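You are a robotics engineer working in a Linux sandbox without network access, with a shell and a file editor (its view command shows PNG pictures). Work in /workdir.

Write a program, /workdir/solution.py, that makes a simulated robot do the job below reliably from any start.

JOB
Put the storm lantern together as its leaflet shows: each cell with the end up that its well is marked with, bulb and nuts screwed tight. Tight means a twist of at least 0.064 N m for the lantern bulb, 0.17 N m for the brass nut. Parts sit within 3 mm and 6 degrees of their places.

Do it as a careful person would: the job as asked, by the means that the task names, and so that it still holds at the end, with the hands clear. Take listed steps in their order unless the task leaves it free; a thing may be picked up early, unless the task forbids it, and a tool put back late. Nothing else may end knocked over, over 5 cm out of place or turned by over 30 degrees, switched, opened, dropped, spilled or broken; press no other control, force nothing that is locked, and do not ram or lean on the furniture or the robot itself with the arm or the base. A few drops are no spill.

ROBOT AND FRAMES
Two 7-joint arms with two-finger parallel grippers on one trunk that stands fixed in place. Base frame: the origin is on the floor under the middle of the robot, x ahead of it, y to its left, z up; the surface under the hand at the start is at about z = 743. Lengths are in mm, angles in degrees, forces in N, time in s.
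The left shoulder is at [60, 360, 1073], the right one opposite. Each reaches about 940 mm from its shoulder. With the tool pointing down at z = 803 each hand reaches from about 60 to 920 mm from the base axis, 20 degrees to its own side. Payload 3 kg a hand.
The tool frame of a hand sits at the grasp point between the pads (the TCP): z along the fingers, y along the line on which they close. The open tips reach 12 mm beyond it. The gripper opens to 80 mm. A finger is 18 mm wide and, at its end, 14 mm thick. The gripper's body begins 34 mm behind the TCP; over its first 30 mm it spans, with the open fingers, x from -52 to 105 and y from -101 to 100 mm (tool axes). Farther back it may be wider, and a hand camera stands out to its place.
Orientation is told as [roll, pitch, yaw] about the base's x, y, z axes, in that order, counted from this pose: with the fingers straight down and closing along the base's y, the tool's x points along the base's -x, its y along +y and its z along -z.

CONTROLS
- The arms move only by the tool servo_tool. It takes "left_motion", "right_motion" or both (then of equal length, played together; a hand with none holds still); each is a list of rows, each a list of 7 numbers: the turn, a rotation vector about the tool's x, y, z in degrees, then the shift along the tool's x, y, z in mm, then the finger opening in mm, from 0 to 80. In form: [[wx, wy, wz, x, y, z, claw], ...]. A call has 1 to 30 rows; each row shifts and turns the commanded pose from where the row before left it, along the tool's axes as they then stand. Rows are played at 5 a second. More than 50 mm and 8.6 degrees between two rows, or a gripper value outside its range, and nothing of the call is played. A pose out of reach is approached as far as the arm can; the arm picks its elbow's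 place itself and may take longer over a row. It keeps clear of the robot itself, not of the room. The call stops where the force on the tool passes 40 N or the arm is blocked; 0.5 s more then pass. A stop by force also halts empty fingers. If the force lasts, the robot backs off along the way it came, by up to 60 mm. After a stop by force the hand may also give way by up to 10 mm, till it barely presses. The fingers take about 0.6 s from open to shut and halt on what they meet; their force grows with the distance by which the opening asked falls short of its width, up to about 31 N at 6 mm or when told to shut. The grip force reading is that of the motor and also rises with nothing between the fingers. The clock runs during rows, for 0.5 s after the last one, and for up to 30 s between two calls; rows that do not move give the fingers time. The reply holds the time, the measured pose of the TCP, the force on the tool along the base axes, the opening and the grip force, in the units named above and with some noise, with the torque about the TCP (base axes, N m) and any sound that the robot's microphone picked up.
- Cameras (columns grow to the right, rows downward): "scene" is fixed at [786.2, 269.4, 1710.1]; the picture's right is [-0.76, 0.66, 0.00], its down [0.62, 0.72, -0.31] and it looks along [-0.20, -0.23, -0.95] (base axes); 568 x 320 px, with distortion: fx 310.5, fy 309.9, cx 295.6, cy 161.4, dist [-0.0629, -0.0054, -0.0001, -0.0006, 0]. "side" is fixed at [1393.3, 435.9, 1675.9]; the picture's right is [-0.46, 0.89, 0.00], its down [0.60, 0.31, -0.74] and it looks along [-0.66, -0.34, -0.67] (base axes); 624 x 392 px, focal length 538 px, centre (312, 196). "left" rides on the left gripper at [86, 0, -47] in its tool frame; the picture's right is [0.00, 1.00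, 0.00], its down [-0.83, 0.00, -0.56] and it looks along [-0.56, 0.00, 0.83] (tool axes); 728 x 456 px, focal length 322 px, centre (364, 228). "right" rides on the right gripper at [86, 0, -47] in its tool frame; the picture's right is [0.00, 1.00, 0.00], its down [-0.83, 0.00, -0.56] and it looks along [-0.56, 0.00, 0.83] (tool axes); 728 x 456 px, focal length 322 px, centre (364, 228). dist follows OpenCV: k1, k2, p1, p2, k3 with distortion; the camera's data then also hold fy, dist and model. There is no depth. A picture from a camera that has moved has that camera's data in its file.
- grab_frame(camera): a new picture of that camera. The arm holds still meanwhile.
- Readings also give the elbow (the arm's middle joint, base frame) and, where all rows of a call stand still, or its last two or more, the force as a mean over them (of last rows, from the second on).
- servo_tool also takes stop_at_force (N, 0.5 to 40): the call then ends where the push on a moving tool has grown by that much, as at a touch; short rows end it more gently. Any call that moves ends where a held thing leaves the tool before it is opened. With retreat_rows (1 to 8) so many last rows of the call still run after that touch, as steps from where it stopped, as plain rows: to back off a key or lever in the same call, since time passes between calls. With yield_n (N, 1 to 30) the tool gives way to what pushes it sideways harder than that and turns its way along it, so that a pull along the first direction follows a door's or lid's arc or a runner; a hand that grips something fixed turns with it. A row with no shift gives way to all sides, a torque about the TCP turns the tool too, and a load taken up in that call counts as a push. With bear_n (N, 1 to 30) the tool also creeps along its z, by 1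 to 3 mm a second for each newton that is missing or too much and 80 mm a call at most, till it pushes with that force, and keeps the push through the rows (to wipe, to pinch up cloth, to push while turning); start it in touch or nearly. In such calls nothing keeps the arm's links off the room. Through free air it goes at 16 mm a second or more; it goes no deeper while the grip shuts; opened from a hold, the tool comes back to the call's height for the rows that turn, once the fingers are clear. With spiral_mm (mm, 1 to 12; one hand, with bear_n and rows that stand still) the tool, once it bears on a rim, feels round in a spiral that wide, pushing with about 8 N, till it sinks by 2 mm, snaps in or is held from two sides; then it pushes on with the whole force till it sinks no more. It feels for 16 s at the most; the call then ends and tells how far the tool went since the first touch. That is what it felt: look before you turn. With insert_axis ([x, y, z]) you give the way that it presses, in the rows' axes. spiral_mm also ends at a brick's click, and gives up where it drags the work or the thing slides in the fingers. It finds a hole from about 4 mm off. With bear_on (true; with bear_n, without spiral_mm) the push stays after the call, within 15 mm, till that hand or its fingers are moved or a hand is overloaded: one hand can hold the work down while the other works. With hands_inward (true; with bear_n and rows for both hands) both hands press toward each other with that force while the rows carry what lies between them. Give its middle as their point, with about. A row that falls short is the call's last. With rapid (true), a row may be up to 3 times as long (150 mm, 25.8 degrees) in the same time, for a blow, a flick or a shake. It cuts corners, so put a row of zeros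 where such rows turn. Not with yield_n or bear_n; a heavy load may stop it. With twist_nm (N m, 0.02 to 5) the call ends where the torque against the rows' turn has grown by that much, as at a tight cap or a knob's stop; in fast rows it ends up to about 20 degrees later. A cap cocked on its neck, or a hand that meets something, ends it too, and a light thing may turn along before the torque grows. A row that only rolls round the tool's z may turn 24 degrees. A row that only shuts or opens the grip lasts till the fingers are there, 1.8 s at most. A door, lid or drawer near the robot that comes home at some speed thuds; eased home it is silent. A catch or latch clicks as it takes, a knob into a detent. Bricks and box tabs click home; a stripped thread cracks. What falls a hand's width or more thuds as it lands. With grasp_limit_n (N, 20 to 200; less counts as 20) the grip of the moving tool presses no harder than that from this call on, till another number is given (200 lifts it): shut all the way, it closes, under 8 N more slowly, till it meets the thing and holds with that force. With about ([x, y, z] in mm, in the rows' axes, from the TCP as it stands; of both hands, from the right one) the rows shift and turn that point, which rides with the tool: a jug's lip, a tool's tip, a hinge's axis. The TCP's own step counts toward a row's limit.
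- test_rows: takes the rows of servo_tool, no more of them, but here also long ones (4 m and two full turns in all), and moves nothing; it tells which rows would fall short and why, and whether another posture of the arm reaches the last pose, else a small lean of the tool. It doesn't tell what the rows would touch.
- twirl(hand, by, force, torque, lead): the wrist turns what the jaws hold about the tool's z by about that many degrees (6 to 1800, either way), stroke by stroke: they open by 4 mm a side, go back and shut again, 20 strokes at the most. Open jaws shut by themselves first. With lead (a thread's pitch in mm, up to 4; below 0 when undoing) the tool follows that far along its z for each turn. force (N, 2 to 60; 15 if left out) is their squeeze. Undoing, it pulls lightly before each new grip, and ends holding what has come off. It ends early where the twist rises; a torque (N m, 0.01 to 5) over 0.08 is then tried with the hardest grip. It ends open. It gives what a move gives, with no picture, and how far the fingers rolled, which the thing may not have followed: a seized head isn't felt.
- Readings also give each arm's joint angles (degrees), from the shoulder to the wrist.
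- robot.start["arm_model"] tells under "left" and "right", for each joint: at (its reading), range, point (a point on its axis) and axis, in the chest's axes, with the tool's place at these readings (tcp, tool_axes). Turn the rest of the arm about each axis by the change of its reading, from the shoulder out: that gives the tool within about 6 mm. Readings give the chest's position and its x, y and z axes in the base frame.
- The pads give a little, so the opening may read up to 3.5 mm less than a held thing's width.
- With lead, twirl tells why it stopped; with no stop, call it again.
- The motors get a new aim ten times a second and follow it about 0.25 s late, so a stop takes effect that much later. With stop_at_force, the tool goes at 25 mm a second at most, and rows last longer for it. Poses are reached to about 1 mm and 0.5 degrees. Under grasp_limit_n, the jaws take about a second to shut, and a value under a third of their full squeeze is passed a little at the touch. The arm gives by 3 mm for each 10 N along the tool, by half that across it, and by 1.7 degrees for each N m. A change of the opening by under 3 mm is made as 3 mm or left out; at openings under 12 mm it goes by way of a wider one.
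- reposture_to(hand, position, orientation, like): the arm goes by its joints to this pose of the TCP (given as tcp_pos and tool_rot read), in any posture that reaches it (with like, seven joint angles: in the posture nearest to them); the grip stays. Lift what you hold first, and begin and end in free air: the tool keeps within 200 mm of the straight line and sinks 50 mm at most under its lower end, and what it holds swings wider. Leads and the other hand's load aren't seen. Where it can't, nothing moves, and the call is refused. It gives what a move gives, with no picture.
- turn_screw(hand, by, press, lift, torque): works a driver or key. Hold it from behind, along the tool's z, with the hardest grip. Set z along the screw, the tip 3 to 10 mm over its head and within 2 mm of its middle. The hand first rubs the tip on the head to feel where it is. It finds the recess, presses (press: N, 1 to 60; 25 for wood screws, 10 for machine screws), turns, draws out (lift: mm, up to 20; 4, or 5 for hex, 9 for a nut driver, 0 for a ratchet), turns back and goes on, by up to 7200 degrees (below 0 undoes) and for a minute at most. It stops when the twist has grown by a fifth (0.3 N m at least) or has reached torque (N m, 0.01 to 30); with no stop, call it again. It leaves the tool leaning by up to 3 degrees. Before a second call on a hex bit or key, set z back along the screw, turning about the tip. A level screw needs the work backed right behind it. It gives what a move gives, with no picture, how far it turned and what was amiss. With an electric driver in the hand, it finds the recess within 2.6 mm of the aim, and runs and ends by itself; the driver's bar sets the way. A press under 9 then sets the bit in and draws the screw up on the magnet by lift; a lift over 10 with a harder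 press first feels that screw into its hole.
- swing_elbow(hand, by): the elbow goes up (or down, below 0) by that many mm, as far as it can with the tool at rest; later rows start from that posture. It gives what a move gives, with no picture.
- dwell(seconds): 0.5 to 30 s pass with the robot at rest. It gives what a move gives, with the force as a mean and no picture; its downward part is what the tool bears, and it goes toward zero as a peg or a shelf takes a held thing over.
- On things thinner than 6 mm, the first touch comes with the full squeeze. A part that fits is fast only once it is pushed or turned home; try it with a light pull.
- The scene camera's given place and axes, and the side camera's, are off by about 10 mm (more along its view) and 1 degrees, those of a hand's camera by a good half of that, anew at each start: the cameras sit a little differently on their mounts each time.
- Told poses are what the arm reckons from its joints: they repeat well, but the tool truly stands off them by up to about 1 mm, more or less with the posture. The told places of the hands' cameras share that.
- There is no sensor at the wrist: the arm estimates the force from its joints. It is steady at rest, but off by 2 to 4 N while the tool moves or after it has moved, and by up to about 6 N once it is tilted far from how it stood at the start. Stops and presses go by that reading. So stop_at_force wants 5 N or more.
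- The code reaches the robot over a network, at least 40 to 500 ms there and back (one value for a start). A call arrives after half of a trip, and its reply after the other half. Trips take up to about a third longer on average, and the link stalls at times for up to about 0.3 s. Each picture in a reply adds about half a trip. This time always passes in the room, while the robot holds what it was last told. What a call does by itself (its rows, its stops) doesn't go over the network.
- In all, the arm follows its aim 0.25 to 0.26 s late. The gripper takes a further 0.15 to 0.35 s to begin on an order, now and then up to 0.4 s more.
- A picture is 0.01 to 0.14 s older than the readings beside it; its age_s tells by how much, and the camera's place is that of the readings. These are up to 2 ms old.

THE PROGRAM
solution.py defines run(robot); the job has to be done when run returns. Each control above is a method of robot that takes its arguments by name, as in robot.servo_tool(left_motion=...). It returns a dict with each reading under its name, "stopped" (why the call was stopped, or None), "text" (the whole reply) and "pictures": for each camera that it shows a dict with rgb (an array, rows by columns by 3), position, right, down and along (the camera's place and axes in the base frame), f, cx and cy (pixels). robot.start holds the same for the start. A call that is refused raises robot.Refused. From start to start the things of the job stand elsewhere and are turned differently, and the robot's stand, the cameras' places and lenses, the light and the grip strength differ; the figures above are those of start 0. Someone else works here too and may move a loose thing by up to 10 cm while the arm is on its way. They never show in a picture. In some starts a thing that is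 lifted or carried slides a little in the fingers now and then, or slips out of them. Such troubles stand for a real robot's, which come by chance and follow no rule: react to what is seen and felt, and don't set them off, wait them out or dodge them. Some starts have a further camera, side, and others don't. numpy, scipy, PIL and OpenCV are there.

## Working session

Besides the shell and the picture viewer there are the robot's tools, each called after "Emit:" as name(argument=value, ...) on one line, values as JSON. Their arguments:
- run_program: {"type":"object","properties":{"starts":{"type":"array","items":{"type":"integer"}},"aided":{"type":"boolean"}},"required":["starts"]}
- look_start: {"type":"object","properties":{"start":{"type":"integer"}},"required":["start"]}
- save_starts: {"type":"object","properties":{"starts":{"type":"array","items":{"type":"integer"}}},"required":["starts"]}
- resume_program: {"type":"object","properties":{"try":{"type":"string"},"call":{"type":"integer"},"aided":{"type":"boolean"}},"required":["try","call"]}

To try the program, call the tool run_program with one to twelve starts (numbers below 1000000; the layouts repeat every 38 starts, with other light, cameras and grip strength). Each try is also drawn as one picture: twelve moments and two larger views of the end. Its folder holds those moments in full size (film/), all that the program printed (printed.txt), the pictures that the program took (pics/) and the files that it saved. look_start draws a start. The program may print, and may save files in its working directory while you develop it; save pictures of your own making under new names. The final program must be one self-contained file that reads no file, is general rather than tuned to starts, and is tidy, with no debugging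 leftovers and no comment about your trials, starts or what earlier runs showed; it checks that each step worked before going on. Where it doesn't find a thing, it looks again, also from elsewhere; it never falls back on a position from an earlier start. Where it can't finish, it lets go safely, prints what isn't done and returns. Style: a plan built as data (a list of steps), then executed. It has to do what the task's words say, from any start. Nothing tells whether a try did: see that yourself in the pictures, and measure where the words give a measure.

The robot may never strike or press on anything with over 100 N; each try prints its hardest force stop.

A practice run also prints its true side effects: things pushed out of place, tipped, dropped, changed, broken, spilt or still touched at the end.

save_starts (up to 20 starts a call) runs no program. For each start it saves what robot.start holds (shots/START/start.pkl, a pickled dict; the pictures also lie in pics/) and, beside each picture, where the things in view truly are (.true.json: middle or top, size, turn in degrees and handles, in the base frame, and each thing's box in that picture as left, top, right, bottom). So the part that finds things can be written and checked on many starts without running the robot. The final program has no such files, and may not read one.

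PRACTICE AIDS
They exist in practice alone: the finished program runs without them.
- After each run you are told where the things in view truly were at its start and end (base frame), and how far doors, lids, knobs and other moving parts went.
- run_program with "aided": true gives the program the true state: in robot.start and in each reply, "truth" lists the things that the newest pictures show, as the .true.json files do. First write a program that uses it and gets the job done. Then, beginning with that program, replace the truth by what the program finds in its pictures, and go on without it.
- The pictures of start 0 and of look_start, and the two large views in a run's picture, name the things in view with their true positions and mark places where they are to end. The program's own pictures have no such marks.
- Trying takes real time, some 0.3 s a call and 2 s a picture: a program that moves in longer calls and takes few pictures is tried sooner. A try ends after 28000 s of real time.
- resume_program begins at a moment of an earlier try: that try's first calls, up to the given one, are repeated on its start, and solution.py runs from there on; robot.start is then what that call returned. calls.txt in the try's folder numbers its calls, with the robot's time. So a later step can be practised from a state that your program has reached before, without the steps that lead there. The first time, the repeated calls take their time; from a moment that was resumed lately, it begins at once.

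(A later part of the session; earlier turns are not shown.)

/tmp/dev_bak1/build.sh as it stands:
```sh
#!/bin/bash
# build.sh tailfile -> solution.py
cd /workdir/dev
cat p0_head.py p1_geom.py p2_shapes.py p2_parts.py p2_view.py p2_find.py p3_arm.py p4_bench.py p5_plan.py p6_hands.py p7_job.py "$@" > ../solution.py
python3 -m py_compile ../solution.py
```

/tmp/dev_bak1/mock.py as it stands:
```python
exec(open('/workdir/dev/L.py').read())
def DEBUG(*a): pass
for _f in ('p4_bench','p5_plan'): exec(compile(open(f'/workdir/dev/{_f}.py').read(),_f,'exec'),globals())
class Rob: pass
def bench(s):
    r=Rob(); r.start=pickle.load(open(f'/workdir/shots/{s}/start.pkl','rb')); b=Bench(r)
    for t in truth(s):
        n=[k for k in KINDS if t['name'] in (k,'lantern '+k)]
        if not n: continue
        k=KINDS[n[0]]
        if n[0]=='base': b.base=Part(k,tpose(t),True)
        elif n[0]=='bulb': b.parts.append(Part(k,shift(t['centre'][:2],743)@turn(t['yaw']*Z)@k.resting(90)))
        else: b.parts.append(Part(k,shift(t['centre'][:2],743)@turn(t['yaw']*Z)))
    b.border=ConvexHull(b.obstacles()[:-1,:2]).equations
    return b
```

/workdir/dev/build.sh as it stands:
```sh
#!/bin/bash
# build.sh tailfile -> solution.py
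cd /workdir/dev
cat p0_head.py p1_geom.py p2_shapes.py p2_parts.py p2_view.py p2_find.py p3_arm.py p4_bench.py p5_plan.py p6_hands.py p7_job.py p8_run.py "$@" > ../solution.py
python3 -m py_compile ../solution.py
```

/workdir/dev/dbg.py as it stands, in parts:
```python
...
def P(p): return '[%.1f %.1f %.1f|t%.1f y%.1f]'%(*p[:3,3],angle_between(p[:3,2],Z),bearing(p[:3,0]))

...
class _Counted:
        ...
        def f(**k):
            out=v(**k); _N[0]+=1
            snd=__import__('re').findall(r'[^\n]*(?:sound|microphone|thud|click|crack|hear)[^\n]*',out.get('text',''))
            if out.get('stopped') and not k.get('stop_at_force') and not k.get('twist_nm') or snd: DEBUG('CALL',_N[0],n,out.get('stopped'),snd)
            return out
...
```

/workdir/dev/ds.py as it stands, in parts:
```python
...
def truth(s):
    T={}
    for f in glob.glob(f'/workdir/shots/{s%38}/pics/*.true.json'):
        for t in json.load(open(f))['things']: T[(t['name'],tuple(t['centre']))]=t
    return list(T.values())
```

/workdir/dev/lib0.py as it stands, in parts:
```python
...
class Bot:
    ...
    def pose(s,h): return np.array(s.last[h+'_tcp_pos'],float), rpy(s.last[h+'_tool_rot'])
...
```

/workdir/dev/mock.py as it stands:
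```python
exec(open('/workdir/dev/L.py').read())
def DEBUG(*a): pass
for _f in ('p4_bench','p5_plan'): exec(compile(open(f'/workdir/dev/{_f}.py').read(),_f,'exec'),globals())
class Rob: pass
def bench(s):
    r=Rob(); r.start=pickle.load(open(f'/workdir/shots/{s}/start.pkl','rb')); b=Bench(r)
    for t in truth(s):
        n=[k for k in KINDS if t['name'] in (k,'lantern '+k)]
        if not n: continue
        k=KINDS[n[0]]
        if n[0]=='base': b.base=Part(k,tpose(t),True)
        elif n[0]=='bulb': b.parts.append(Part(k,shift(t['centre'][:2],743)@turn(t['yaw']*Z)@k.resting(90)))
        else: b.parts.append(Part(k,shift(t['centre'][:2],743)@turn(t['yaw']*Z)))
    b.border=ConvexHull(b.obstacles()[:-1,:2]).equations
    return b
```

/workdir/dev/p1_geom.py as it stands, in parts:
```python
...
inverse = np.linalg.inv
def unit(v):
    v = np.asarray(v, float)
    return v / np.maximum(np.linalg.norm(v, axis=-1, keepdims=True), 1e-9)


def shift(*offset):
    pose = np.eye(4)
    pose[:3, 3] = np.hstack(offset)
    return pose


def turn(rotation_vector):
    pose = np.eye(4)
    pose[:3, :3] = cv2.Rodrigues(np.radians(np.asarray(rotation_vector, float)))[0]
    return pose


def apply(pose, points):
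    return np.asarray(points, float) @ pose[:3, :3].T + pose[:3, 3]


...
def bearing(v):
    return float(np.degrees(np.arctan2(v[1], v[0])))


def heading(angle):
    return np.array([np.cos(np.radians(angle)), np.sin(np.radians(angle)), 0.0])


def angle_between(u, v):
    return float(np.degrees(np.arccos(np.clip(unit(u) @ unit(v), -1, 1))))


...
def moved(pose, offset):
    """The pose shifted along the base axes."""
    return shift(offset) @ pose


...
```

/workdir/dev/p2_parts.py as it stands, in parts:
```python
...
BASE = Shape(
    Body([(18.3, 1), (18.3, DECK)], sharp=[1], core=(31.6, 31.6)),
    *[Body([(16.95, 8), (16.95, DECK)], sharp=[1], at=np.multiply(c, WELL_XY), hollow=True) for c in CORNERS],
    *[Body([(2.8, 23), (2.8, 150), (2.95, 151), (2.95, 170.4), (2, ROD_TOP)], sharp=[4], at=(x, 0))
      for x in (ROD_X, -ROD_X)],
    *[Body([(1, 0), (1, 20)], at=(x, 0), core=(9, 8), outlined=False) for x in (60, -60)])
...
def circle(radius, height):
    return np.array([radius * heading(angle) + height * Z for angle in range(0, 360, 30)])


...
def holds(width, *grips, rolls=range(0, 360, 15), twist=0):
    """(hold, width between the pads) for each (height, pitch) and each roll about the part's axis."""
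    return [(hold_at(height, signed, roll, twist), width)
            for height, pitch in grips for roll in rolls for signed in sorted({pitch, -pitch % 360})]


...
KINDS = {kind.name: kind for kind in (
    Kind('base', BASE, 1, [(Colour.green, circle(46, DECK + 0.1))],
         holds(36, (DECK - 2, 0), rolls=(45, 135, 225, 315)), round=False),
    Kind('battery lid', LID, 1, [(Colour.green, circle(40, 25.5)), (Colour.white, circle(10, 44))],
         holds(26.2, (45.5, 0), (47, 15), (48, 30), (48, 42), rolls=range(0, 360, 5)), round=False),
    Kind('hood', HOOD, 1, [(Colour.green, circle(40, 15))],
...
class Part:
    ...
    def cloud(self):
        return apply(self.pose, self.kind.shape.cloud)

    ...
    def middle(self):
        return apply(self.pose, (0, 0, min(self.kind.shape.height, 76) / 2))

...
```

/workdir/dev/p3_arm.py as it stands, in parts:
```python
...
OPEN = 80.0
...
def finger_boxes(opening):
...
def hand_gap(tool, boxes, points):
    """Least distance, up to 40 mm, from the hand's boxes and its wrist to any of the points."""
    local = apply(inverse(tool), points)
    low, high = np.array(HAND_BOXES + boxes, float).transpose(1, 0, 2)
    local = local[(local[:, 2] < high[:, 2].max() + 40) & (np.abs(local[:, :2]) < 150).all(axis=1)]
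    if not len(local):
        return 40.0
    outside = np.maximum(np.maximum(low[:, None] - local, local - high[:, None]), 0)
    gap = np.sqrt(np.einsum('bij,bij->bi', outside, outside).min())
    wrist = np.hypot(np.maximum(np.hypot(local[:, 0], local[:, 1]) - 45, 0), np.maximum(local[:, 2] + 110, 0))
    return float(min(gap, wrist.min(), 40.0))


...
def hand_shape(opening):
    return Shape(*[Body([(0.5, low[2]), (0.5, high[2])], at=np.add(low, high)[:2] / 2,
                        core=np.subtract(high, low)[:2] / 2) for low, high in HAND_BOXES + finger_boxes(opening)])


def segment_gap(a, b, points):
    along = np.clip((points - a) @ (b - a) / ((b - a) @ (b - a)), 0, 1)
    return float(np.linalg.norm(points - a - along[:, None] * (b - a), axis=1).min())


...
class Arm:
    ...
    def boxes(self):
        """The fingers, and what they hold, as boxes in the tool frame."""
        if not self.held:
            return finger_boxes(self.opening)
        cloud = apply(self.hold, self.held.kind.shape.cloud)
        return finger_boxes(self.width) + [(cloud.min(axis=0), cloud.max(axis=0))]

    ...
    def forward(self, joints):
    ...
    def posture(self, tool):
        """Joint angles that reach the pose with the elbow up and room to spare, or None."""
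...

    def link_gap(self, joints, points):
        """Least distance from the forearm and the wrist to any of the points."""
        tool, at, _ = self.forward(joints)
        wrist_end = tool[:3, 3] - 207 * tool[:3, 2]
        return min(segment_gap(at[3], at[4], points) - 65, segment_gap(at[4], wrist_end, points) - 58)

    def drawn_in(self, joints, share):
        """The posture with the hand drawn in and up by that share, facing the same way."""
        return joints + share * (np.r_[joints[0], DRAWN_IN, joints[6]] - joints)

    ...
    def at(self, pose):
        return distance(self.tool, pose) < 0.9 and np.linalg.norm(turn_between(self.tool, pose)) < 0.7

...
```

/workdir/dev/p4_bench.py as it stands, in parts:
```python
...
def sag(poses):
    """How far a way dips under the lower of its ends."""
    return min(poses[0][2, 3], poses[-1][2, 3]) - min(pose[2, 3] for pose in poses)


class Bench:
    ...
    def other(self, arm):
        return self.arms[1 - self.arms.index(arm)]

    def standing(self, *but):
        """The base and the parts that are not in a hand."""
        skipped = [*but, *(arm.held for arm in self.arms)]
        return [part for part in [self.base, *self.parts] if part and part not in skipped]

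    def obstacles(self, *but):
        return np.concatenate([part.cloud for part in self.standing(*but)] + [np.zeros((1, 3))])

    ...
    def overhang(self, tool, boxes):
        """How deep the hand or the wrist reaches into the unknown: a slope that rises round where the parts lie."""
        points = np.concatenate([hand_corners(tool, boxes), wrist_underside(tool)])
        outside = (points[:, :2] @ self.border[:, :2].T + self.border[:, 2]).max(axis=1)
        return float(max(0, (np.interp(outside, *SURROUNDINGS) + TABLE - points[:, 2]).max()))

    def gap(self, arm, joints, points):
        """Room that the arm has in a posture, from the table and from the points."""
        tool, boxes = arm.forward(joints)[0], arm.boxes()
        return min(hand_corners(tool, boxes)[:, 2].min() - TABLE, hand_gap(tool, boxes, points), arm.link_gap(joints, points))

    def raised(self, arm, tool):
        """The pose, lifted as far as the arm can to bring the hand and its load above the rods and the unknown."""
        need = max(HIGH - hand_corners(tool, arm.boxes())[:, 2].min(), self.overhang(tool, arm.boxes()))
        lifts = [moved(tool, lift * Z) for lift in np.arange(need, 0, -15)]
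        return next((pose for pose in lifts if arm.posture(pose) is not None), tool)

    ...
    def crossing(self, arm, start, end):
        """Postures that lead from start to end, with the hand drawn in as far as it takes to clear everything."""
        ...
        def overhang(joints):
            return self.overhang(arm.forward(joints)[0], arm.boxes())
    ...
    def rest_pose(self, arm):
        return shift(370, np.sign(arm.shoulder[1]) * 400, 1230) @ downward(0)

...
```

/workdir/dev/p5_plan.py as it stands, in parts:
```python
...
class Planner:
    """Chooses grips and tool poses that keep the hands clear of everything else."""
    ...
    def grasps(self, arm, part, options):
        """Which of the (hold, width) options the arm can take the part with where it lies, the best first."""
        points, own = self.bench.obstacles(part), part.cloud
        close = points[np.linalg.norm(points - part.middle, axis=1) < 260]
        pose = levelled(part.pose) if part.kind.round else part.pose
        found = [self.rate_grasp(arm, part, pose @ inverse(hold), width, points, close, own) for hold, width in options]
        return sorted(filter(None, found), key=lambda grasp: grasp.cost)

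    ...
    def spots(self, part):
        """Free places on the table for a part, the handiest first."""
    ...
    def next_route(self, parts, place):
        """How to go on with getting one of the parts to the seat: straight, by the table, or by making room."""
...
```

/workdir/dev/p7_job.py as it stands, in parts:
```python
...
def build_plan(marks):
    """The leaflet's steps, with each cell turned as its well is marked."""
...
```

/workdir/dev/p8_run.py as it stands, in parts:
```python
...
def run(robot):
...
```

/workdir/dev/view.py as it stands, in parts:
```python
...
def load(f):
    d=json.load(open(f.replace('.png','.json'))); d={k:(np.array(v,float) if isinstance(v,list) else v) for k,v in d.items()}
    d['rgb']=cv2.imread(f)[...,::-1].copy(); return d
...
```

View /workdir/runs/038_start35/film.png

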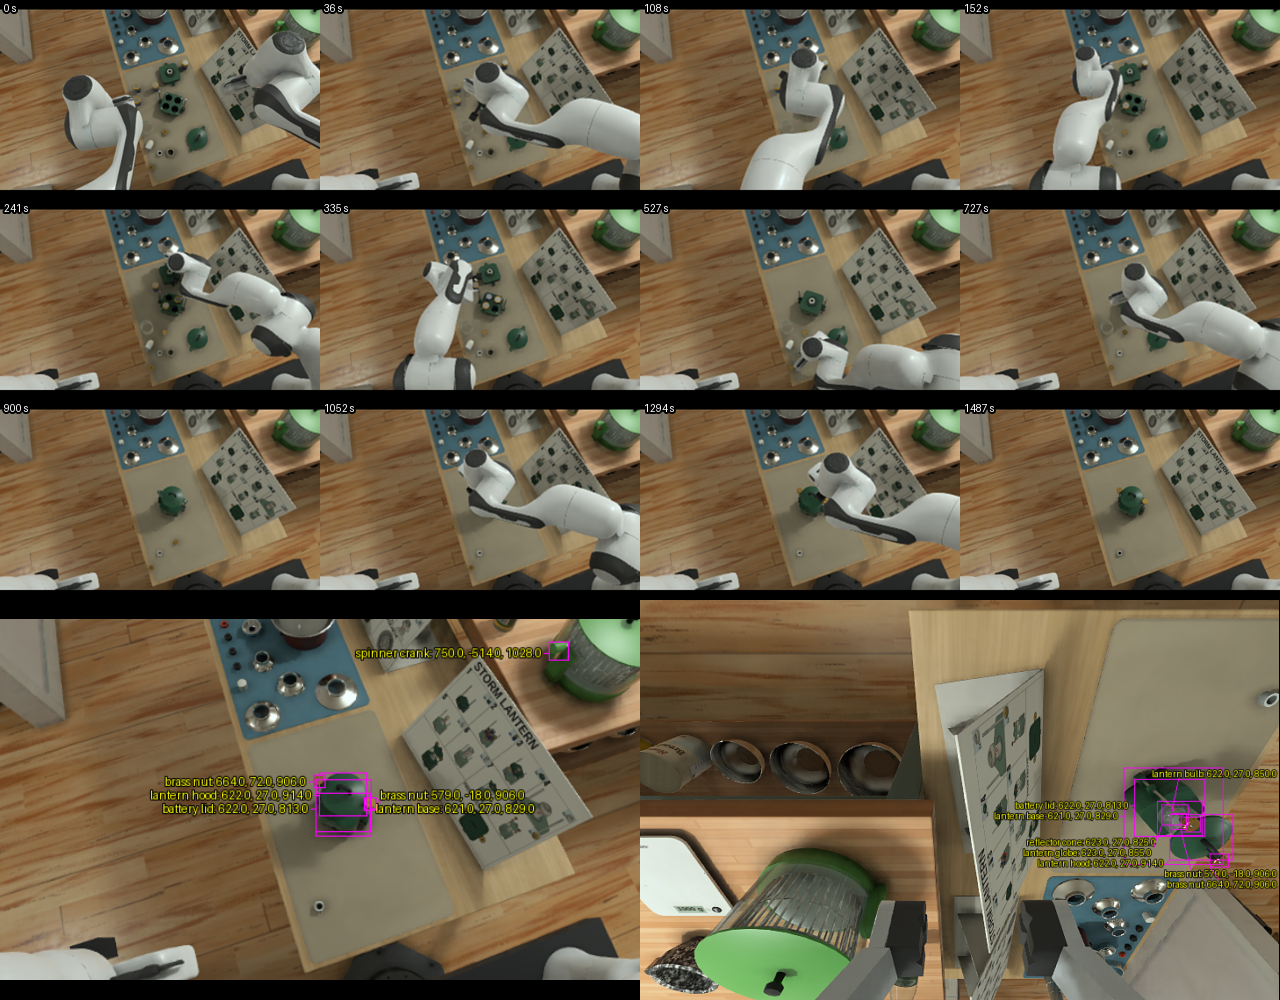

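```bash
cd /workdir/dev; cat > st.py <<'EOF'
exec(open('/workdir/dev/mock.py').read())
for _f in ('p6_hands','p7_job','p8_run'): exec(compile(open(f'/workdir/dev/{_f}.py').read(),_f,'exec'),globals())
def state(run,k):
    s=int(run.split('start')[1]); b=bench(s%38); d=pickle.load(open(f'/workdir/runs/{run}/k{k:02d}.pkl','rb'))
    b.base=Part(KINDS['base'],d['base'],True); b.parts=[Part(KINDS[n],p,pl) for n,p,pl in d['parts']]; b.border=d['border']; b.marks=d['marks']
    return b,build_plan(b.marks)[k].place
EOF
cat > /tmp/a.py <<'EOF'
exec(open('/workdir/dev/st.py').read())
b,pl=state('038_start35',4); R=Planner(b).next_route([p for p in b.parts if p.kind is pl.kind and not p.placed],pl)
g=R.grasp; arm=g.arm; t=R.part.pose@inverse(g.hold); print(P(t),arm.side)
for back in (105,60,40,0):
    T=t@shift(0,0,-back); q=arm.posture(T); _,at,_=arm.forward(q); print(back,q.round(),'gap',arm.link_gap(q,b.obstacles()),at[3:].round())
print(apply(b.base.pose,[(62,0,172),(-62,0,172)]))
for j in (np.array([30,41,1,82,-51,57,-76.]),): print(arm.forward(j)[1][3:].round(),P(arm.forward(j)[0]))
print('---- 61')
b,pl=state('038_start61',8); lid=[p for p in b.parts if p.kind is pl.kind][0]; PL=Planner(b)
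for a in b.arms:
    G=PL.grasps(a,lid,lid.kind.holds); print(a.side,len(G),[(round(g.cost),P(lid.pose@inverse(g.hold))) for g in G[:3]])
print(PL.spots(lid))
print('---- 32')
b,pl=state('038_start32',4); R=Planner(b).next_route([p for p in b.parts if p.kind is pl.kind and not p.placed],pl)
g=R.grasp; arm=g.arm; t=R.part.pose@inverse(g.hold)@shift(0,0,-105); arm.opening=g.opening; ab=b.raised(arm,t); print(P(t),P(ab))
start=arm.posture(b.rest_pose(arm)); end=arm.posture(ab); o=b.other(arm); o.tool=b.rest_pose(o); print(start,end)
pts=b.obstacles()
for share in (0,.2,.4,.7,1):
    way=[start,arm.drawn_in(start,share),arm.drawn_in(end,share),end]
    for a_,b_ in zip(way,way[1:]):
        L=np.linspace(a_,b_,12); print(share,'gap %.0f'%min(b.gap(arm,j,pts) for j in L),'over %.0f'%max(b.overhang(arm.forward(j)[0],arm.boxes()) for j in L),'sag %.0f'%sag([arm.forward(j)[0] for j in L]))
EOF
python3 /tmp/a.py
```

```text
[807.8 -112.8 791.7|t138.6 y-45.2] right
105 [ 30.  48.   0.  80. -53.  53. -71.] gap 59.865670097053595 [[ 313. -216. 1221.]
 [ 618.  -42. 1045.]
 [ 618.  -42. 1045.]
 [ 711.  -17.  946.]]
60 [ 27.  54.   0.  76. -55.  50. -71.] gap 42.87652706320405 [[ 330. -221. 1194.]
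 [ 639.  -63. 1011.]
 [ 639.  -63. 1011.]
 [ 733.  -38.  912.]]
40 [ 26.  56.   0.  74. -55.  49. -71.] gap 41.11839297195267 [[ 337. -224. 1181.]
 [ 648.  -72.  995.]
 [ 648.  -72.  995.]
 [ 742.  -48.  897.]]
0 [ 24.  62.   0.  69. -56.  48. -72.] gap 46.6646698077673 [[ 350. -231. 1151.]
 [ 665.  -90.  964.]
 [ 665.  -90.  964.]
 [ 761.  -66.  867.]]
[[658.86  74.32 914.95]
 [584.58 -24.97 915.18]]
[[ 293. -224. 1257.]
 [ 607.  -35. 1117.]
 [ 607.  -35. 1117.]
 [ 706.  -13. 1023.]] [753.7 -59.3 948.3|t138.3 y-44.1]
---- 61
left 11 [(15, '[831.5 -24.6 790.4|t137.9 y108.0]'), (15, '[831.5 -24.6 790.4|t137.9 y-72.0]'), (15, '[831.5 -24.6 790.4|t150.0 y112.9]')]
right 32 [(21, '[831.4 -24.6 789.4|t165.3 y-2.3]'), (21, '[831.4 -24.6 789.4|t165.3 y2.7]'), (21, '[831.4 -24.6 789.4|t165.3 y177.7]')]
[array([800,  30]), array([840, -10]), array([840,  70])]
---- 32
[741.2 -14.9 849.4|t124.7 y29.8] [741.2 -14.9 953.6|t124.7 y29.8]
[ -7.36 -43.96   0.   134.43  -0.    89.54  -7.36] [ 36.79  42.25   0.    82.93 -69.76  53.73 -68.99]
0 gap 40 over 0 sag 0
0 gap 40 over 0 sag 0
0 gap 40 over 0 sag 0
0.2 gap 40 over 0 sag 0
0.2 gap 40 over 0 sag 0
0.2 gap 40 over 0 sag 0
0.4 gap 40 over 0 sag 0
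0.4 gap 40 over 0 sag 0
0.4 gap 40 over 0 sag 0
0.7 gap 40 over 0 sag 0
0.7 gap 40 over 0 sag 0
0.7 gap 40 over 0 sag 0
1 gap 40 over 0 sag 0
1 gap 40 over 0 sag 0
1 gap 40 over 0 sag 0
```

```bash
cd /workdir/dev; grep -E "went left" ../runs/038_start32/log.txt | tail -2; sed -n 77,86p ../runs/038_start35/log.txt | cut -c1-200; cat > /tmp/a.py <<'EOF'
exec(open('/workdir/dev/st.py').read())
b,pl=state('038_start32',4); R=Planner(b).next_route([p for p in b.parts if p.kind is pl.kind and not p.placed],pl)
g=R.grasp; arm=g.arm; t=R.part.pose@inverse(g.hold)@shift(0,0,-105); arm.opening=g.opening; ab=b.raised(arm,t); print(P(t),P(ab),P(b.raised(arm,ab)))
start=arm.posture(b.rest_pose(arm)); end=arm.posture(ab); o=b.other(arm); o.tool=b.rest_pose(o); print(start,end)
print(b.crossing(arm,start,end))
EOF
python3 /tmp/a.py; cat > t10.py <<'EOF'
def run(robot):
    r=robot.start
    print({k:v for k,v in r.items() if k.startswith('right')}, r.get('text','')[-300:])
EOF
./build.sh t10.py
```

```text
72 #18 went left [39, 39, 2, 80, -1, 48, -99] [643.2 -139.6 963.0|t168.0 y40.1] 0.52
93 #19 went left [-7, -44, 0, 135, 0, 89, -7] [370.0 399.7 1229.6|t179.7 y179.9] 0.5
245 #37 regard cell [-1.18  0.14  0.58] [ 0.39  2.31 -0.54] 0.68
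245 #37 meeting [464.6 25.8 973.5|t108.6 y89.2] [465.0 70.0 983.0|t104.0 y-90.0]
255 #37 went right [30, 8, 1, 137, 105, 57, 36] [464.9 25.6 973.3|t108.5 y89.2] 0.35
255 #38 regard cell [-0.37  0.02  0.22] [ 0.12  0.17 -0.16] 0.72
259 #38 went left [2, -4, 0, 148, 84, 77, 36] [464.6 166.7 1006.5|t104.2 y-89.3] 0.72
262 #39 pass [0.02 0.   1.  ] [-0.33  1.82  1.79] 0.78
265 #40 pass [0.02 0.   1.  ] [ 0.03 -1.15 -1.88] 0.72
270 #40 closed cell 32.2 43.0 [ 1.6 -1.3  1.2]
273 #41 regard cell [-0.28  0.03 -0.17] [-0.55  1.35  0.  ] 0.71
276 #41 went right [-7, -44, 0, 135, 0, 89, -7] [370.1 -399.7 1229.8|t179.8 y180.0] 0.37
[741.2 -14.9 849.4|t124.7 y29.8] [741.2 -14.9 953.6|t124.7 y29.8] [741.2 -14.9 953.6|t124.7 y29.8]
[ -7.36 -43.96   0.   134.43  -0.    89.54  -7.36] [ 36.79  42.25   0.    82.93 -69.76  53.73 -68.99]Traceback (most recent call last):
  File "/tmp/a.py", line 5, in <module>
    print(b.crossing(arm,start,end))
          ~~~~~~~~~~^^^^^^^^^^^^^^^
  File "p4_bench", line 97, in crossing
Trouble: no clear way for the left arm
```

Emit:
resume_program(try="038_start35", call=120, aided=true)

```text
start 35: the program ran to its end; ended at 215 s after 0 calls; force stops 0; side effects: ln case is still touched; picture: runs/039_start35/film.png
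truly, at the start (base frame, mm): lantern base middle [622.0, 24.0, 829.0], turned -127.0 degrees; lantern cell middle [760.0, 164.0, 774.0], turned -86.0 degrees; lantern cell middle [690.0, 183.0, 774.0], turned 75.0 degrees; lantern cell middle [807.0, -113.0, 774.0], turned 82.0 degrees; lantern cell middle [736.0, 73.0, 774.0], turned 1.0 degrees; battery lid middle [792.0, -23.0, 765.0], turned 180.0 degrees; reflector cone middle [402.0, 104.0, 751.0], turned 123.0 degrees; lantern globe middle [547.0, 175.0, 781.0], turned -85.0 degrees; lantern hood middle [424.0, -42.0, 770.0], turned -49.0 degrees; lantern bulb middle [463.0, 193.0, 758.0], turned -45.0 degrees; brass nut middle [364.0, 213.0, 751.0], turned 116.0 degrees; brass nut middle [502.0, 100.0, 751.0], turned 138.0 degrees; storm lantern leaflet middle [587.0, -324.0, 873.0], turned -172.0 degrees; spinner crank middle [750.0, -514.0, 1028.0], turned to 0.0 degrees (shut 0.0, open 360.0)
truly, at the end (base frame, mm): lantern base middle [622.0, 24.0, 829.0], turned -127.0 degrees; lantern cell middle [627.0, -8.0, 780.0], turned -54.0 degrees; lantern cell middle [617.0, 56.0, 780.0], turned -77.0 degrees; lantern cell middle [807.0, -113.0, 774.0], turned 82.0 degrees; lantern cell middle [736.0, 73.0, 774.0], turned 1.0 degrees; battery lid middle [792.0, -23.0, 765.0], turned 180.0 degrees; reflector cone middle [402.0, 104.0, 751.0], turned 123.0 degrees; lantern globe middle [547.0, 175.0, 781.0], turned -85.0 degrees; lantern hood middle [424.0, -42.0, 770.0], turned -49.0 degrees; lantern bulb middle [463.0, 193.0, 758.0], turned -45.0 degrees; brass nut middle [364.0, 213.0, 751.0], turned 116.0 degrees; brass nut middle [502.0, 100.0, 751.0], turned 138.0 degrees; largest tier middle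 [965.0, -73.0, 756.0], turned 180.0 degrees; small tier middle [1031.0, 43.0, 756.0], turned 180.0 degrees; storm lantern leaflet middle [587.0, -324.0, 873.0], turned -172.0 degrees; large tier middle [957.0, 147.0, 756.0], turned 180.0 degrees
truly, parts that move: spinner crank turns from 0 (shut) to 360 (open) degrees: 0 at the start, 0 to 0 on the way, 0 at the end
{'right_tcp_pos': [780.1, -84.7, 841.5], 'right_tool_rot': [-1.4, 41.5, 134.0], 'right_contact_force': [1.1, -1.3, -0.1], 'right_wrist_torque': [-0.06, -0.06, -0.13], 'right_grip_width': 48.1, 'right_finger_force': 0.1, 'right_joint angles': [28.2, 52.9, -1.5, 77.0, -53.8, 49.2, -70.7], 'right_elbow': [326.9, -218.9, 1197.9], "right joints allow a turn about the tool's z of": [230.0, -140.0]} ]
the right forearm leant on something, up to 21 N
chest position: [-0.1, 0.1, 1072.9]
chest axes: [[1.0, 0.0, 0.0001], [0.0, 1.0, 0.0], [-0.0001, 0.0, 1.0]]
stops so far: 1
stopped in row 28 (right hand): the arm was blocked (forearm on something outside); the commanded pose is now the measured one
```

```bash
cd /workdir/dev; cat > /tmp/a.py <<'EOF'
exec(open('/workdir/dev/st.py').read())
b,pl=state('038_start35',4); arm=b.arms[1]; q=np.array([28.2, 52.9, -1.5, 77.0, -53.8, 49.2, -70.7]); tool,at,ax=arm.forward(q)
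for rod in apply(b.base.pose,[(62,0,172),(-62,0,172)]):
    d=rod-at[4]; print('along j5 %.0f  along j6 %.0f  other %.0f'%(d@ax[4],d@ax[5],d@np.cross(ax[4],ax[5])), 'fore dir',unit(at[4]-at[3])@ax[4])
for a in b.arms: print(a.side,a.axes.round(2).tolist(),a.limits.tolist())
b,pl=state('038_start32',4); R=Planner(b).next_route([p for p in b.parts if p.kind is pl.kind and not p.placed],pl)
g=R.grasp; arm=g.arm; t=R.part.pose@inverse(g.hold)@shift(0,0,-105); arm.opening=g.opening; ab=b.raised(arm,t)
start=arm.posture(b.rest_pose(arm)); end=arm.posture(ab); o=b.other(arm); o.tool=b.rest_pose(o)
pts=np.concatenate([b.obstacles()[::2], apply(o.tool, hand_shape(OPEN).cloud[::9])])
for share in (0,.4,1):
    way=[start,arm.drawn_in(start,share),arm.drawn_in(end,share),end]
    for a_,b_ in zip(way,way[1:]):
        L=np.linspace(a_,b_,int(np.linalg.norm((b_ - a_) / (2, 2, 3, 2, 4, 4, 8))) + 2); print(share,len(L),'gap %.0f'%min(b.gap(arm,j,pts) for j in L),'over %.0f'%max(b.overhang(arm.forward(j)[0],arm.boxes()) for j in L),'sag %.0f'%sag([arm.forward(j)[0] for j in L]))
print(b.gap(arm,start,pts),b.gap(arm,end,pts))
import inspect
EOF
python3 /tmp/a.py
```

```text
along j5 125  along j6 86  other 79 fore dir 0.9776478637271082
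along j5 40  along j6 112  other -7 fore dir 0.9776478637271082
left [[0.0, 0.0, -1.0], [0.06, 1.0, 0.0], [0.04, -0.0, -1.0], [0.15, 0.99, 0.0], [-0.83, 0.12, 0.55], [0.14, 0.99, 0.0], [-0.0, -0.0, 1.0]] [[-164.0, 164.0], [-99.0, 99.0], [-164.0, 164.0], [6.0, 174.0], [-164.0, 164.0], [-33.0, 179.0], [-209.0, 119.0]]
right [[0.0, 0.0, 1.0], [-0.22, 0.97, 0.0], [-0.22, -0.05, 0.97], [-0.34, 0.94, -0.03], [0.85, 0.29, -0.43], [-0.32, 0.95, 0.0], [0.0, 0.0, -1.0]] [[-164.0, 164.0], [-99.0, 99.0], [-164.0, 164.0], [6.0, 174.0], [-164.0, 164.0], [-33.0, 179.0], [-209.0, 119.0]]
0 2 gap 40 over 0 sag 0
0 60 gap 0 over 0 sag 0
0 2 gap 3 over 0 sag 0
0.4 5 gap 40 over 0 sag 0
0.4 41 gap 40 over 0 sag 0
0.4 20 gap 0 over 0 sag 0
1 11 gap 40 over 0 sag 0
1 25 gap 40 over 0 sag 0
1 49 gap 0 over 0 sag 0
40.0 3.3355060160811547
```

```bash
cd /workdir/dev; cat > /tmp/a.py <<'EOF'
exec(open('/workdir/dev/st.py').read())
ims=[]
for s,cam in ((0,'side'),(35,'side'),(0,'scene'),(35,'scene')):
    b=bench(s); p=b.robot.start['pictures'][cam]; im=cv2.resize(np.asarray(p['rgb'])[...,::-1],None,fx=1.3,fy=1.3)
    R=np.array([p[k] for k in('right','down','along')]); pr=lambda x:tuple(((lambda l:np.array([p['cx'],p['cy']])+p['f']*l[:2]/l[2])(R@(x-p['position']))*1.3).astype(int))
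    for a in b.arms:
        tool,at,ax=a.forward(a.joints)
        cv2.line(im,pr(at[3]),pr(at[4]),(255,0,0),1); cv2.line(im,pr(at[4]),pr(at[4]+125*ax[5]),(0,0,255),2); cv2.line(im,pr(at[4]),pr(at[4]-125*ax[5]),(0,255,0),1)
    ims.append(cv2.copyMakeBorder(im,0,520-im.shape[0],0,820-im.shape[1],0))
cv2.imwrite('/tmp/a.png',np.vstack([np.hstack(ims[:2]),np.hstack(ims[2:])]))
EOF
python3 /tmp/a.py
```

```text
(no output)
```

View /tmp/a.png

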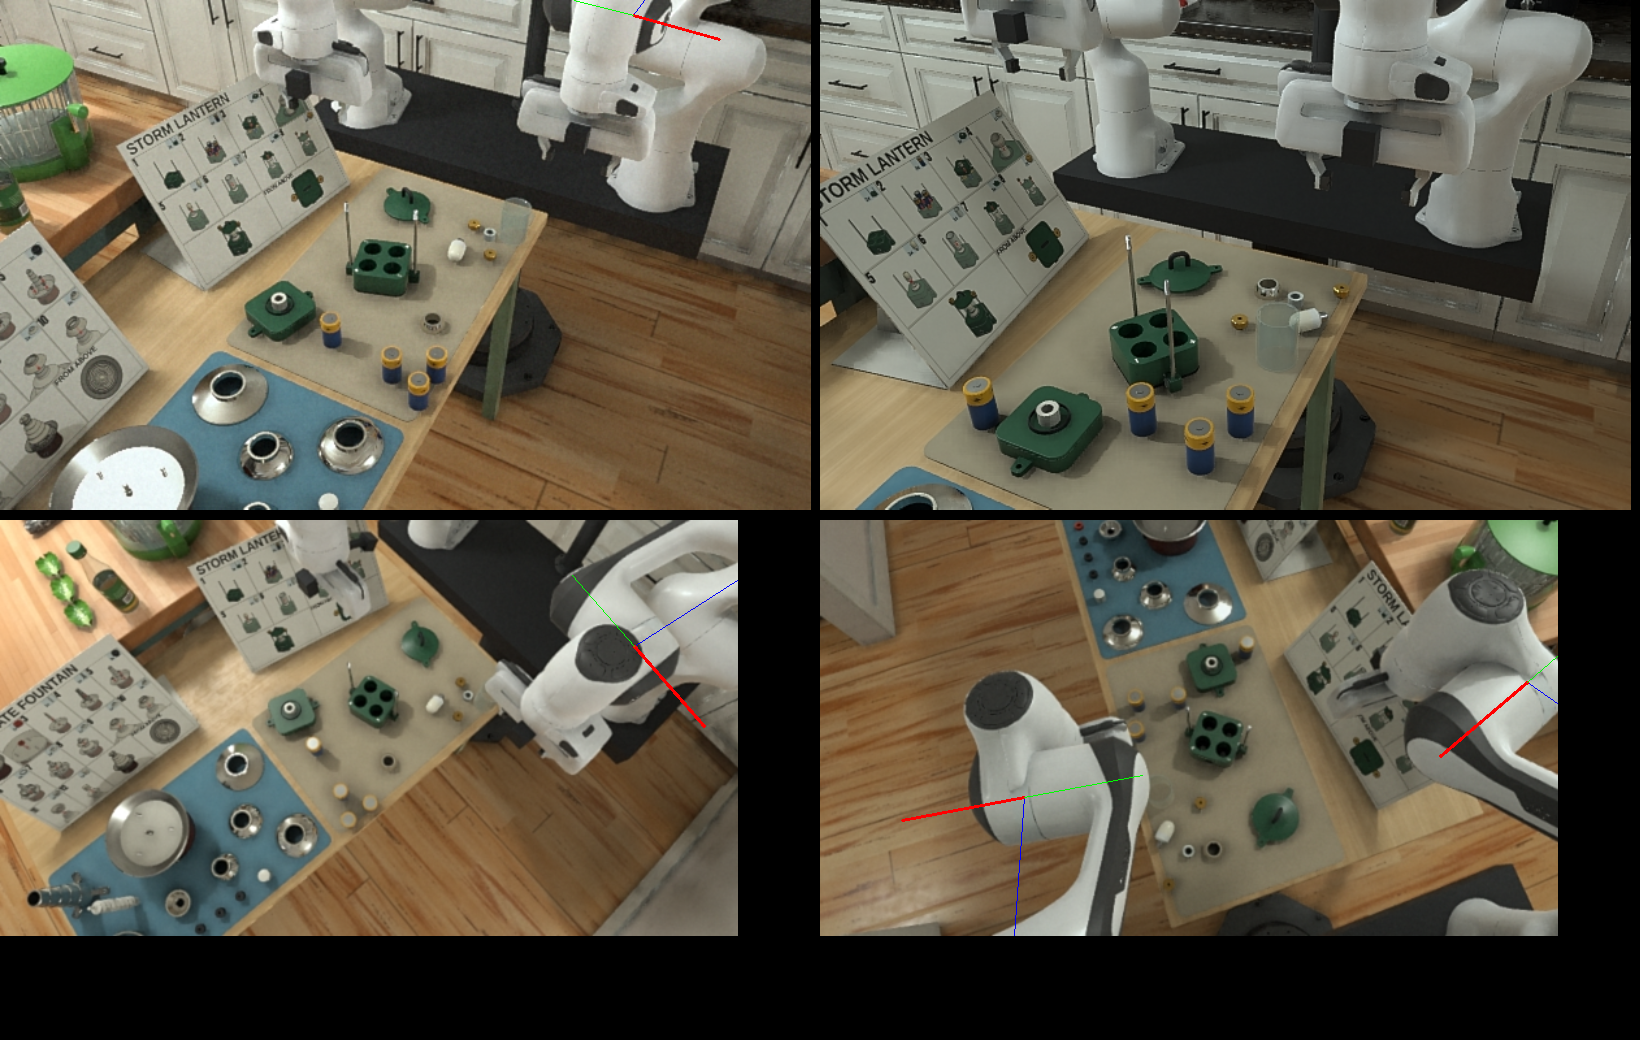

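```bash
cd /workdir/dev; python3 - <<'EOF'
s=open('p3_arm.py').read()
a=s.index("    def link_gap(self, joints, points):"); b=s.index("    def drawn_in(")
s=s[:a]+'''    def link_gap(self, joints, points):
        """Least distance to any of the points from the forearm, from its bulge on the inner side and from the wrist."""
        tool, at, axes = self.forward(joints)
        bulge = at[4] - np.sign(self.shoulder[1]) * 82 * axes[5]
        rods = (at[3], at[4], 65), (bulge + 0.5 * (at[3] - at[4]), bulge, 58), (at[4], apply(tool, (0, 0, -207)), 58)
        return min(segment_gap(a, b, points) - radius for a, b, radius in rods)

'''+s[b:]
s=s.replace("local = local[(local[:, 2] < high[:, 2].max() + 40) & (np.abs(local[:, :2]) < 150).all(axis=1)]",
 "local = local[(local[:, 2] < high[:, 2].max() + 40) & (np.abs(local) < (150, 150, 300)).all(axis=1)]")
open('p3_arm.py','w').write(s)
EOF
cat > plot.py <<'EOF'
def plot(b,extra=()):
    im=np.full((640,560,3),255,np.uint8); f=lambda p:np.c_[(300-p[:,1])*.8,(1020-p[:,0])*.8].astype(int)
    for a in b.arms:
        for r,c in((803,(0,180,0)),): cv2.circle(im,tuple(f(a.shoulder[None])[0]),int(r*.8),c,1)
    for p in b.standing():
        for q,z in zip(f(p.cloud),p.cloud[:,2]): cv2.circle(im,tuple(q),1,(0,0,255) if z>880 else (120,120,120) if p.placed else (200,100,0),-1)
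        cv2.putText(im,p.kind.name.split()[-1],tuple(f(p.middle[None])[0]+(-10,5)),0,.45,(0,0,0),1)
    g=np.mgrid[150:1020:4,-400:300:4].reshape(2,-1).T; o=(g@b.border[:,:2].T+b.border[:,2]).max(1)
    for q in f(g[np.abs(o)<1.5]): cv2.circle(im,tuple(q),1,(0,200,200),-1)
    for P_ in extra:
        for q in f(P_): cv2.circle(im,tuple(q),1,(255,0,255),-1)
    return im
EOF
cat > /tmp/a.py <<'EOF'
exec(open('/workdir/dev/st.py').read()); exec(open('/workdir/dev/plot.py').read())
ims=[]
for s in (9,34,23):
    b=bench(s); ims.append(plot(b)); PL=Planner(b)
    print(s,P(b.base.pose),[ (t['centre'],t['yaw']) for t in truth(s) if 'leaflet' in t['name']])
    for p in b.parts:
        if p.middle[0]>760:
            G=[(round(g.cost),a.side,round(angle_between(inverse(g.hold@inverse(p.pose))[:3,2],-Z))) for a in b.arms for g in PL.grasps(a,p,p.kind.holds)[:2]]
            base=b.base.pose; b.base.pose=shift(0,0,-500)@base; G0=[(round(g.cost),a.side,round(angle_between(inverse(g.hold@inverse(p.pose))[:3,2],-Z))) for a in b.arms for g in PL.grasps(a,p,p.kind.holds)[:2]]; b.base.pose=base
            print('  ',p.kind.name,p.middle.round(),G,'| no base',G0)
cv2.imwrite('/tmp/a.png',np.hstack(ims))
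EOF
python3 /tmp/a.py
```

```text
9 [742.0 -219.0 743.0|t0.0 y0.0] []
   cell [765. 192. 773.] [(3, 'left', 0), (3, 'left', 0), (20, 'right', 55), (21, 'right', 42)] | no base [(3, 'left', 0), (3, 'left', 0), (20, 'right', 55), (21, 'right', 42)]
   battery lid [841.  43. 765.] [(7, 'left', 30), (7, 'left', 30), (11, 'right', 42), (11, 'right', 42)] | no base [(7, 'left', 30), (7, 'left', 30), (11, 'right', 42), (11, 'right', 42)]
   hood [ 866. -375.  770.] [(6, 'right', 15), (7, 'right', 15)] | no base [(6, 'right', 15), (7, 'right', 15)]
   bulb [796. -93. 758.] [(11, 'right', 0), (14, 'right', 15)] | no base [(29, 'left', 45), (29, 'left', 45), (5, 'right', 15), (5, 'right', 15)]
   brass nut [ 879. -193.  751.] [] | no base [(8, 'right', 30), (8, 'right', 30)]
34 [802.0 -140.0 743.0|t0.0 y6.0] []
   battery lid [846.  36. 765.] [(8, 'left', 30), (8, 'left', 30), (14, 'right', 30), (14, 'right', 30)] | no base [(8, 'left', 30), (8, 'left', 30), (14, 'right', 30), (14, 'right', 30)]
   hood [ 798. -388.  770.] [(3, 'right', 0), (5, 'right', 15)] | no base [(3, 'right', 0), (5, 'right', 15)]
   brass nut [ 913. -213.  751.] [] | no base [(12, 'right', 42), (12, 'right', 42)]
23 [655.0 -59.0 743.0|t0.0 y80.0] [([747.0, -304.0, 873.0], -174.0)]
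   cell [778.  77. 773.] [(5, 'left', 15), (5, 'left', 15), (23, 'right', 42), (23, 'right', 42)] | no base [(5, 'left', 15), (5, 'left', 15), (7, 'right', 30), (11, 'right', 15)]
   cell [895. 143. 773.] [(10, 'left', 42), (11, 'left', 30)] | no base [(10, 'left', 42), (11, 'left', 30)]
   battery lid [831. -23. 765.] [(17, 'left', 42), (18, 'left', 42), (23, 'right', 15), (23, 'right', 15)] | no base [(9, 'left', 30), (9, 'left', 30), (7, 'right', 30), (7, 'right', 30)]
```

View /tmp/a.png

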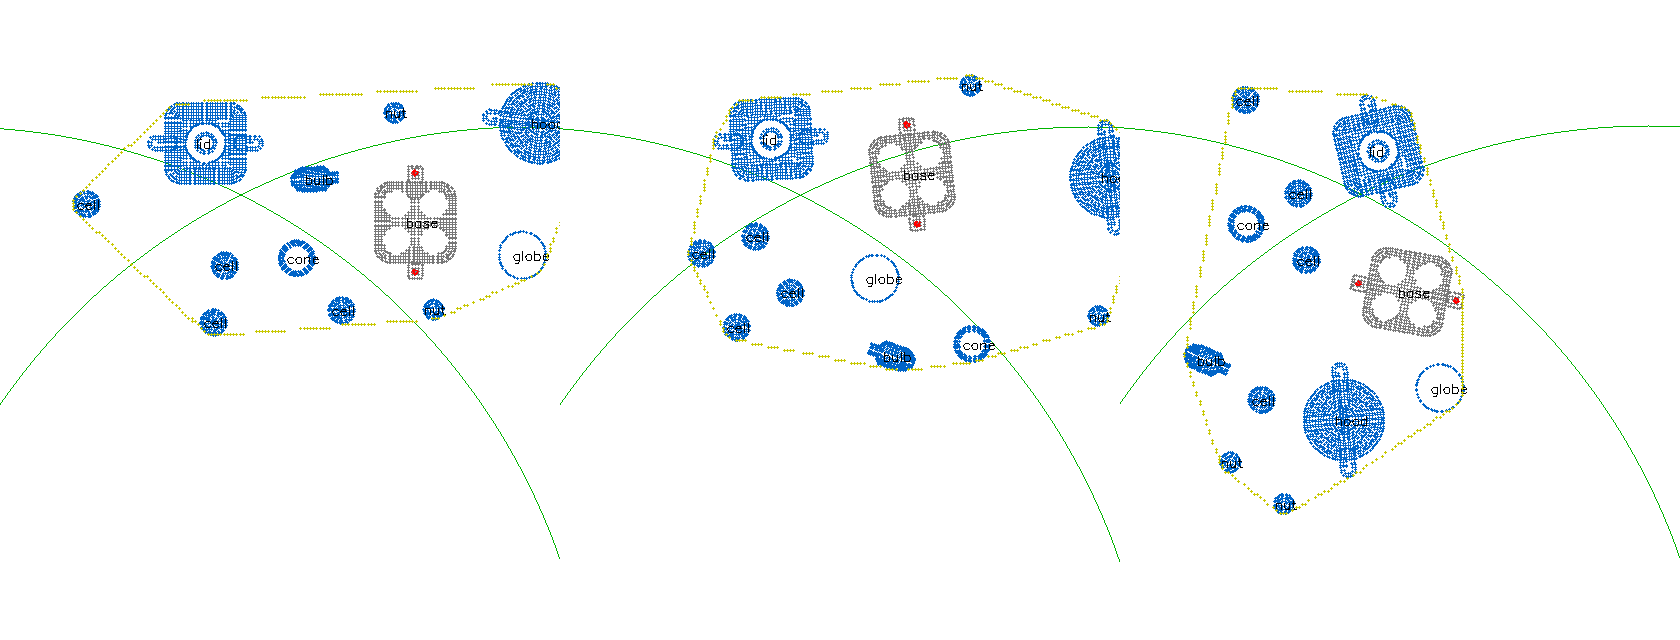

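```bash
cd /workdir/dev; cat > /tmp/a.py <<'EOF'
exec(open('/workdir/dev/st.py').read())
s=int(sys.argv[1]); b=bench(s); PL=Planner(b); base=b.base.pose; nut=max((p for p in b.parts if 'nut' in p.kind.name),key=lambda p:p.middle[0]); arm=b.arms[1]
H=holds(24.2,(18,0),(17,8),(16,15),(16,22),(16,30),(16,36),(16,42),(15,52))
b.base.pose=shift(0,0,-500)@base; G=PL.grasps(arm,nut,H); b.base.pose=base; print(len(G))
T=[(g,nut.pose@inverse(g.hold)) for g in G]; T=[(g,t,[arm.posture(t@shift(0,0,-k)) for k in (0,50)]) for g,t in T]
others=cKDTree(b.obstacles(b.base)[:,:2]); res=[]
for far in (0,25,44,70,100,130):
  for way in range(0,360,20) if far else [0]:
    for yaw in (-90,-60,-25,0,25,60):
        pose=moved(base,far*heading(way))@turn(yaw*Z); cl=apply(pose,BASE.cloud[::5]); room=others.query(cl[:,:2])[0].min()
        if room<4: continue
        rods=apply(pose,[(x,0,z) for x in(62,-62) for z in range(50,173,8)]); pts=np.r_[rods,cl[::4]]
        best=max((min(hand_gap(t,finger_boxes(40),pts),hand_gap(t@shift(0,0,-60),finger_boxes(40),pts),*[arm.link_gap(q,pts) for q in Q if q is not None]),round(angle_between(t[:3,2],-Z)),round(bearing(t[:3,2]))) for g,t,Q in T)
        reach=np.linalg.norm(rods[:,:2]-arm.shoulder[:2],axis=1).max()
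        res.append((far,abs(yaw)>25,-best[0],way,yaw,round(room),best[1:],round(reach)))
for far in (0,25,44,70,100,130):
    for big in (False,True):
        print(far,big,[(round(-r[2]),)+r[3:] for r in sorted(r for r in res if r[:2]==(far,big))[:3]])
EOF
python3 /tmp/a.py 9 > /tmp/o9 & python3 /tmp/a.py 34; wait; cat /tmp/o9
```

```text
19
0 False [(0, 0, -25, 39, (52, 45), 825), (0, 0, 0, 46, (52, 45), 835), (0, 0, 25, 46, (52, 45), 834)]
0 True [(0, 0, -90, 50, (52, 45), 788), (0, 0, -60, 47, (52, 45), 797), (-1, 0, 60, 44, (52, 45), 816)]
25 False [(9, 140, 25, 23, (42, 0), 821), (4, 120, 25, 28, (42, 45), 829), (3, 100, 0, 30, (52, 45), 838)]
25 True [(0, 120, -90, 35, (52, 45), 784), (0, 0, -90, 38, (52, 45), 811), (0, 0, -60, 32, (52, 45), 821)]
44 False [(22, 120, 25, 17, (42, 45), 826), (18, 140, 25, 6, (52, 45), 811), (18, 100, 25, 19, (52, 45), 841)]
44 True [(13, 140, 60, 16, (52, 45), 794), (12, 120, 60, 22, (52, 45), 809), (11, 120, -90, 27, (52, 45), 782)]
70 False [(40, 120, 25, 5, (52, 45), 822), (37, 120, -25, 8, (42, 45), 809), (28, 100, -25, 4, (52, 45), 833)]
70 True [(37, 120, 60, 6, (52, 45), 806), (36, 120, -90, 15, (52, 45), 780), (32, 120, -60, 8, (52, 45), 778)]
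100 False [(23, 200, 0, 4, (52, 45), 735), (21, 20, 0, 26, (52, 45), 935), (20, 20, -25, 20, (52, 45), 925)]
100 True [(40, 120, -90, 5, (52, 45), 778), (40, 120, -60, 9, (52, 45), 772), (15, 20, 60, 21, (52, 45), 916)]
130 False [(39, 20, -25, 30, (52, 45), 955), (30, 20, 0, 30, (52, 45), 965), (28, 20, 25, 39, (52, 45), 964)]
130 True [(40, 120, -60, 10, (52, 45), 767), (27, 20, -60, 23, (52, 45), 926), (26, 20, -90, 26, (52, 45), 918)]
51
0 False [(0, 0, -25, 37, (52, 75), 747), (0, 0, 0, 30, (52, 75), 757), (0, 0, 25, 31, (52, 75), 757)]
0 True [(-1, 0, -90, 43, (36, 15), 712), (-5, 0, -60, 44, (36, 0), 718), (-5, 0, 60, 36, (15, 0), 739)]
25 False [(0, 0, -25, 40, (52, 75), 772), (0, 0, 0, 34, (52, 75), 782), (0, 0, 25, 34, (52, 75), 781)]
25 True [(1, 20, -90, 26, (22, 0), 737), (0, 0, -90, 32, (36, 15), 736), (0, 0, 60, 32, (52, -30), 763)]
44 False [(10, 240, 0, 7, (36, -45), 729), (5, 160, 0, 6, (52, 75), 720), (4, 260, 0, 12, (30, -45), 743)]
44 True [(6, 140, 60, 21, (52, 75), 715), (6, 120, 60, 27, (52, 75), 729), (2, 20, -90, 12, (15, 0), 756)]
70 False [(17, 120, 0, 7, (52, 75), 737), (0, 0, 0, 5, (52, 75), 826), (0, 100, 0, 6, (52, 75), 761)]
70 True [(31, 140, 60, 6, (52, 75), 702), (26, 120, 60, 4, (52, 75), 725), (0, 0, -90, 5, (52, 30), 779)]
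100 False []
100 True []
130 False [(39, 180, 0, 5, (52, 75), 630)]
130 True [(7, 180, -90, 5, (15, 30), 588)]
```

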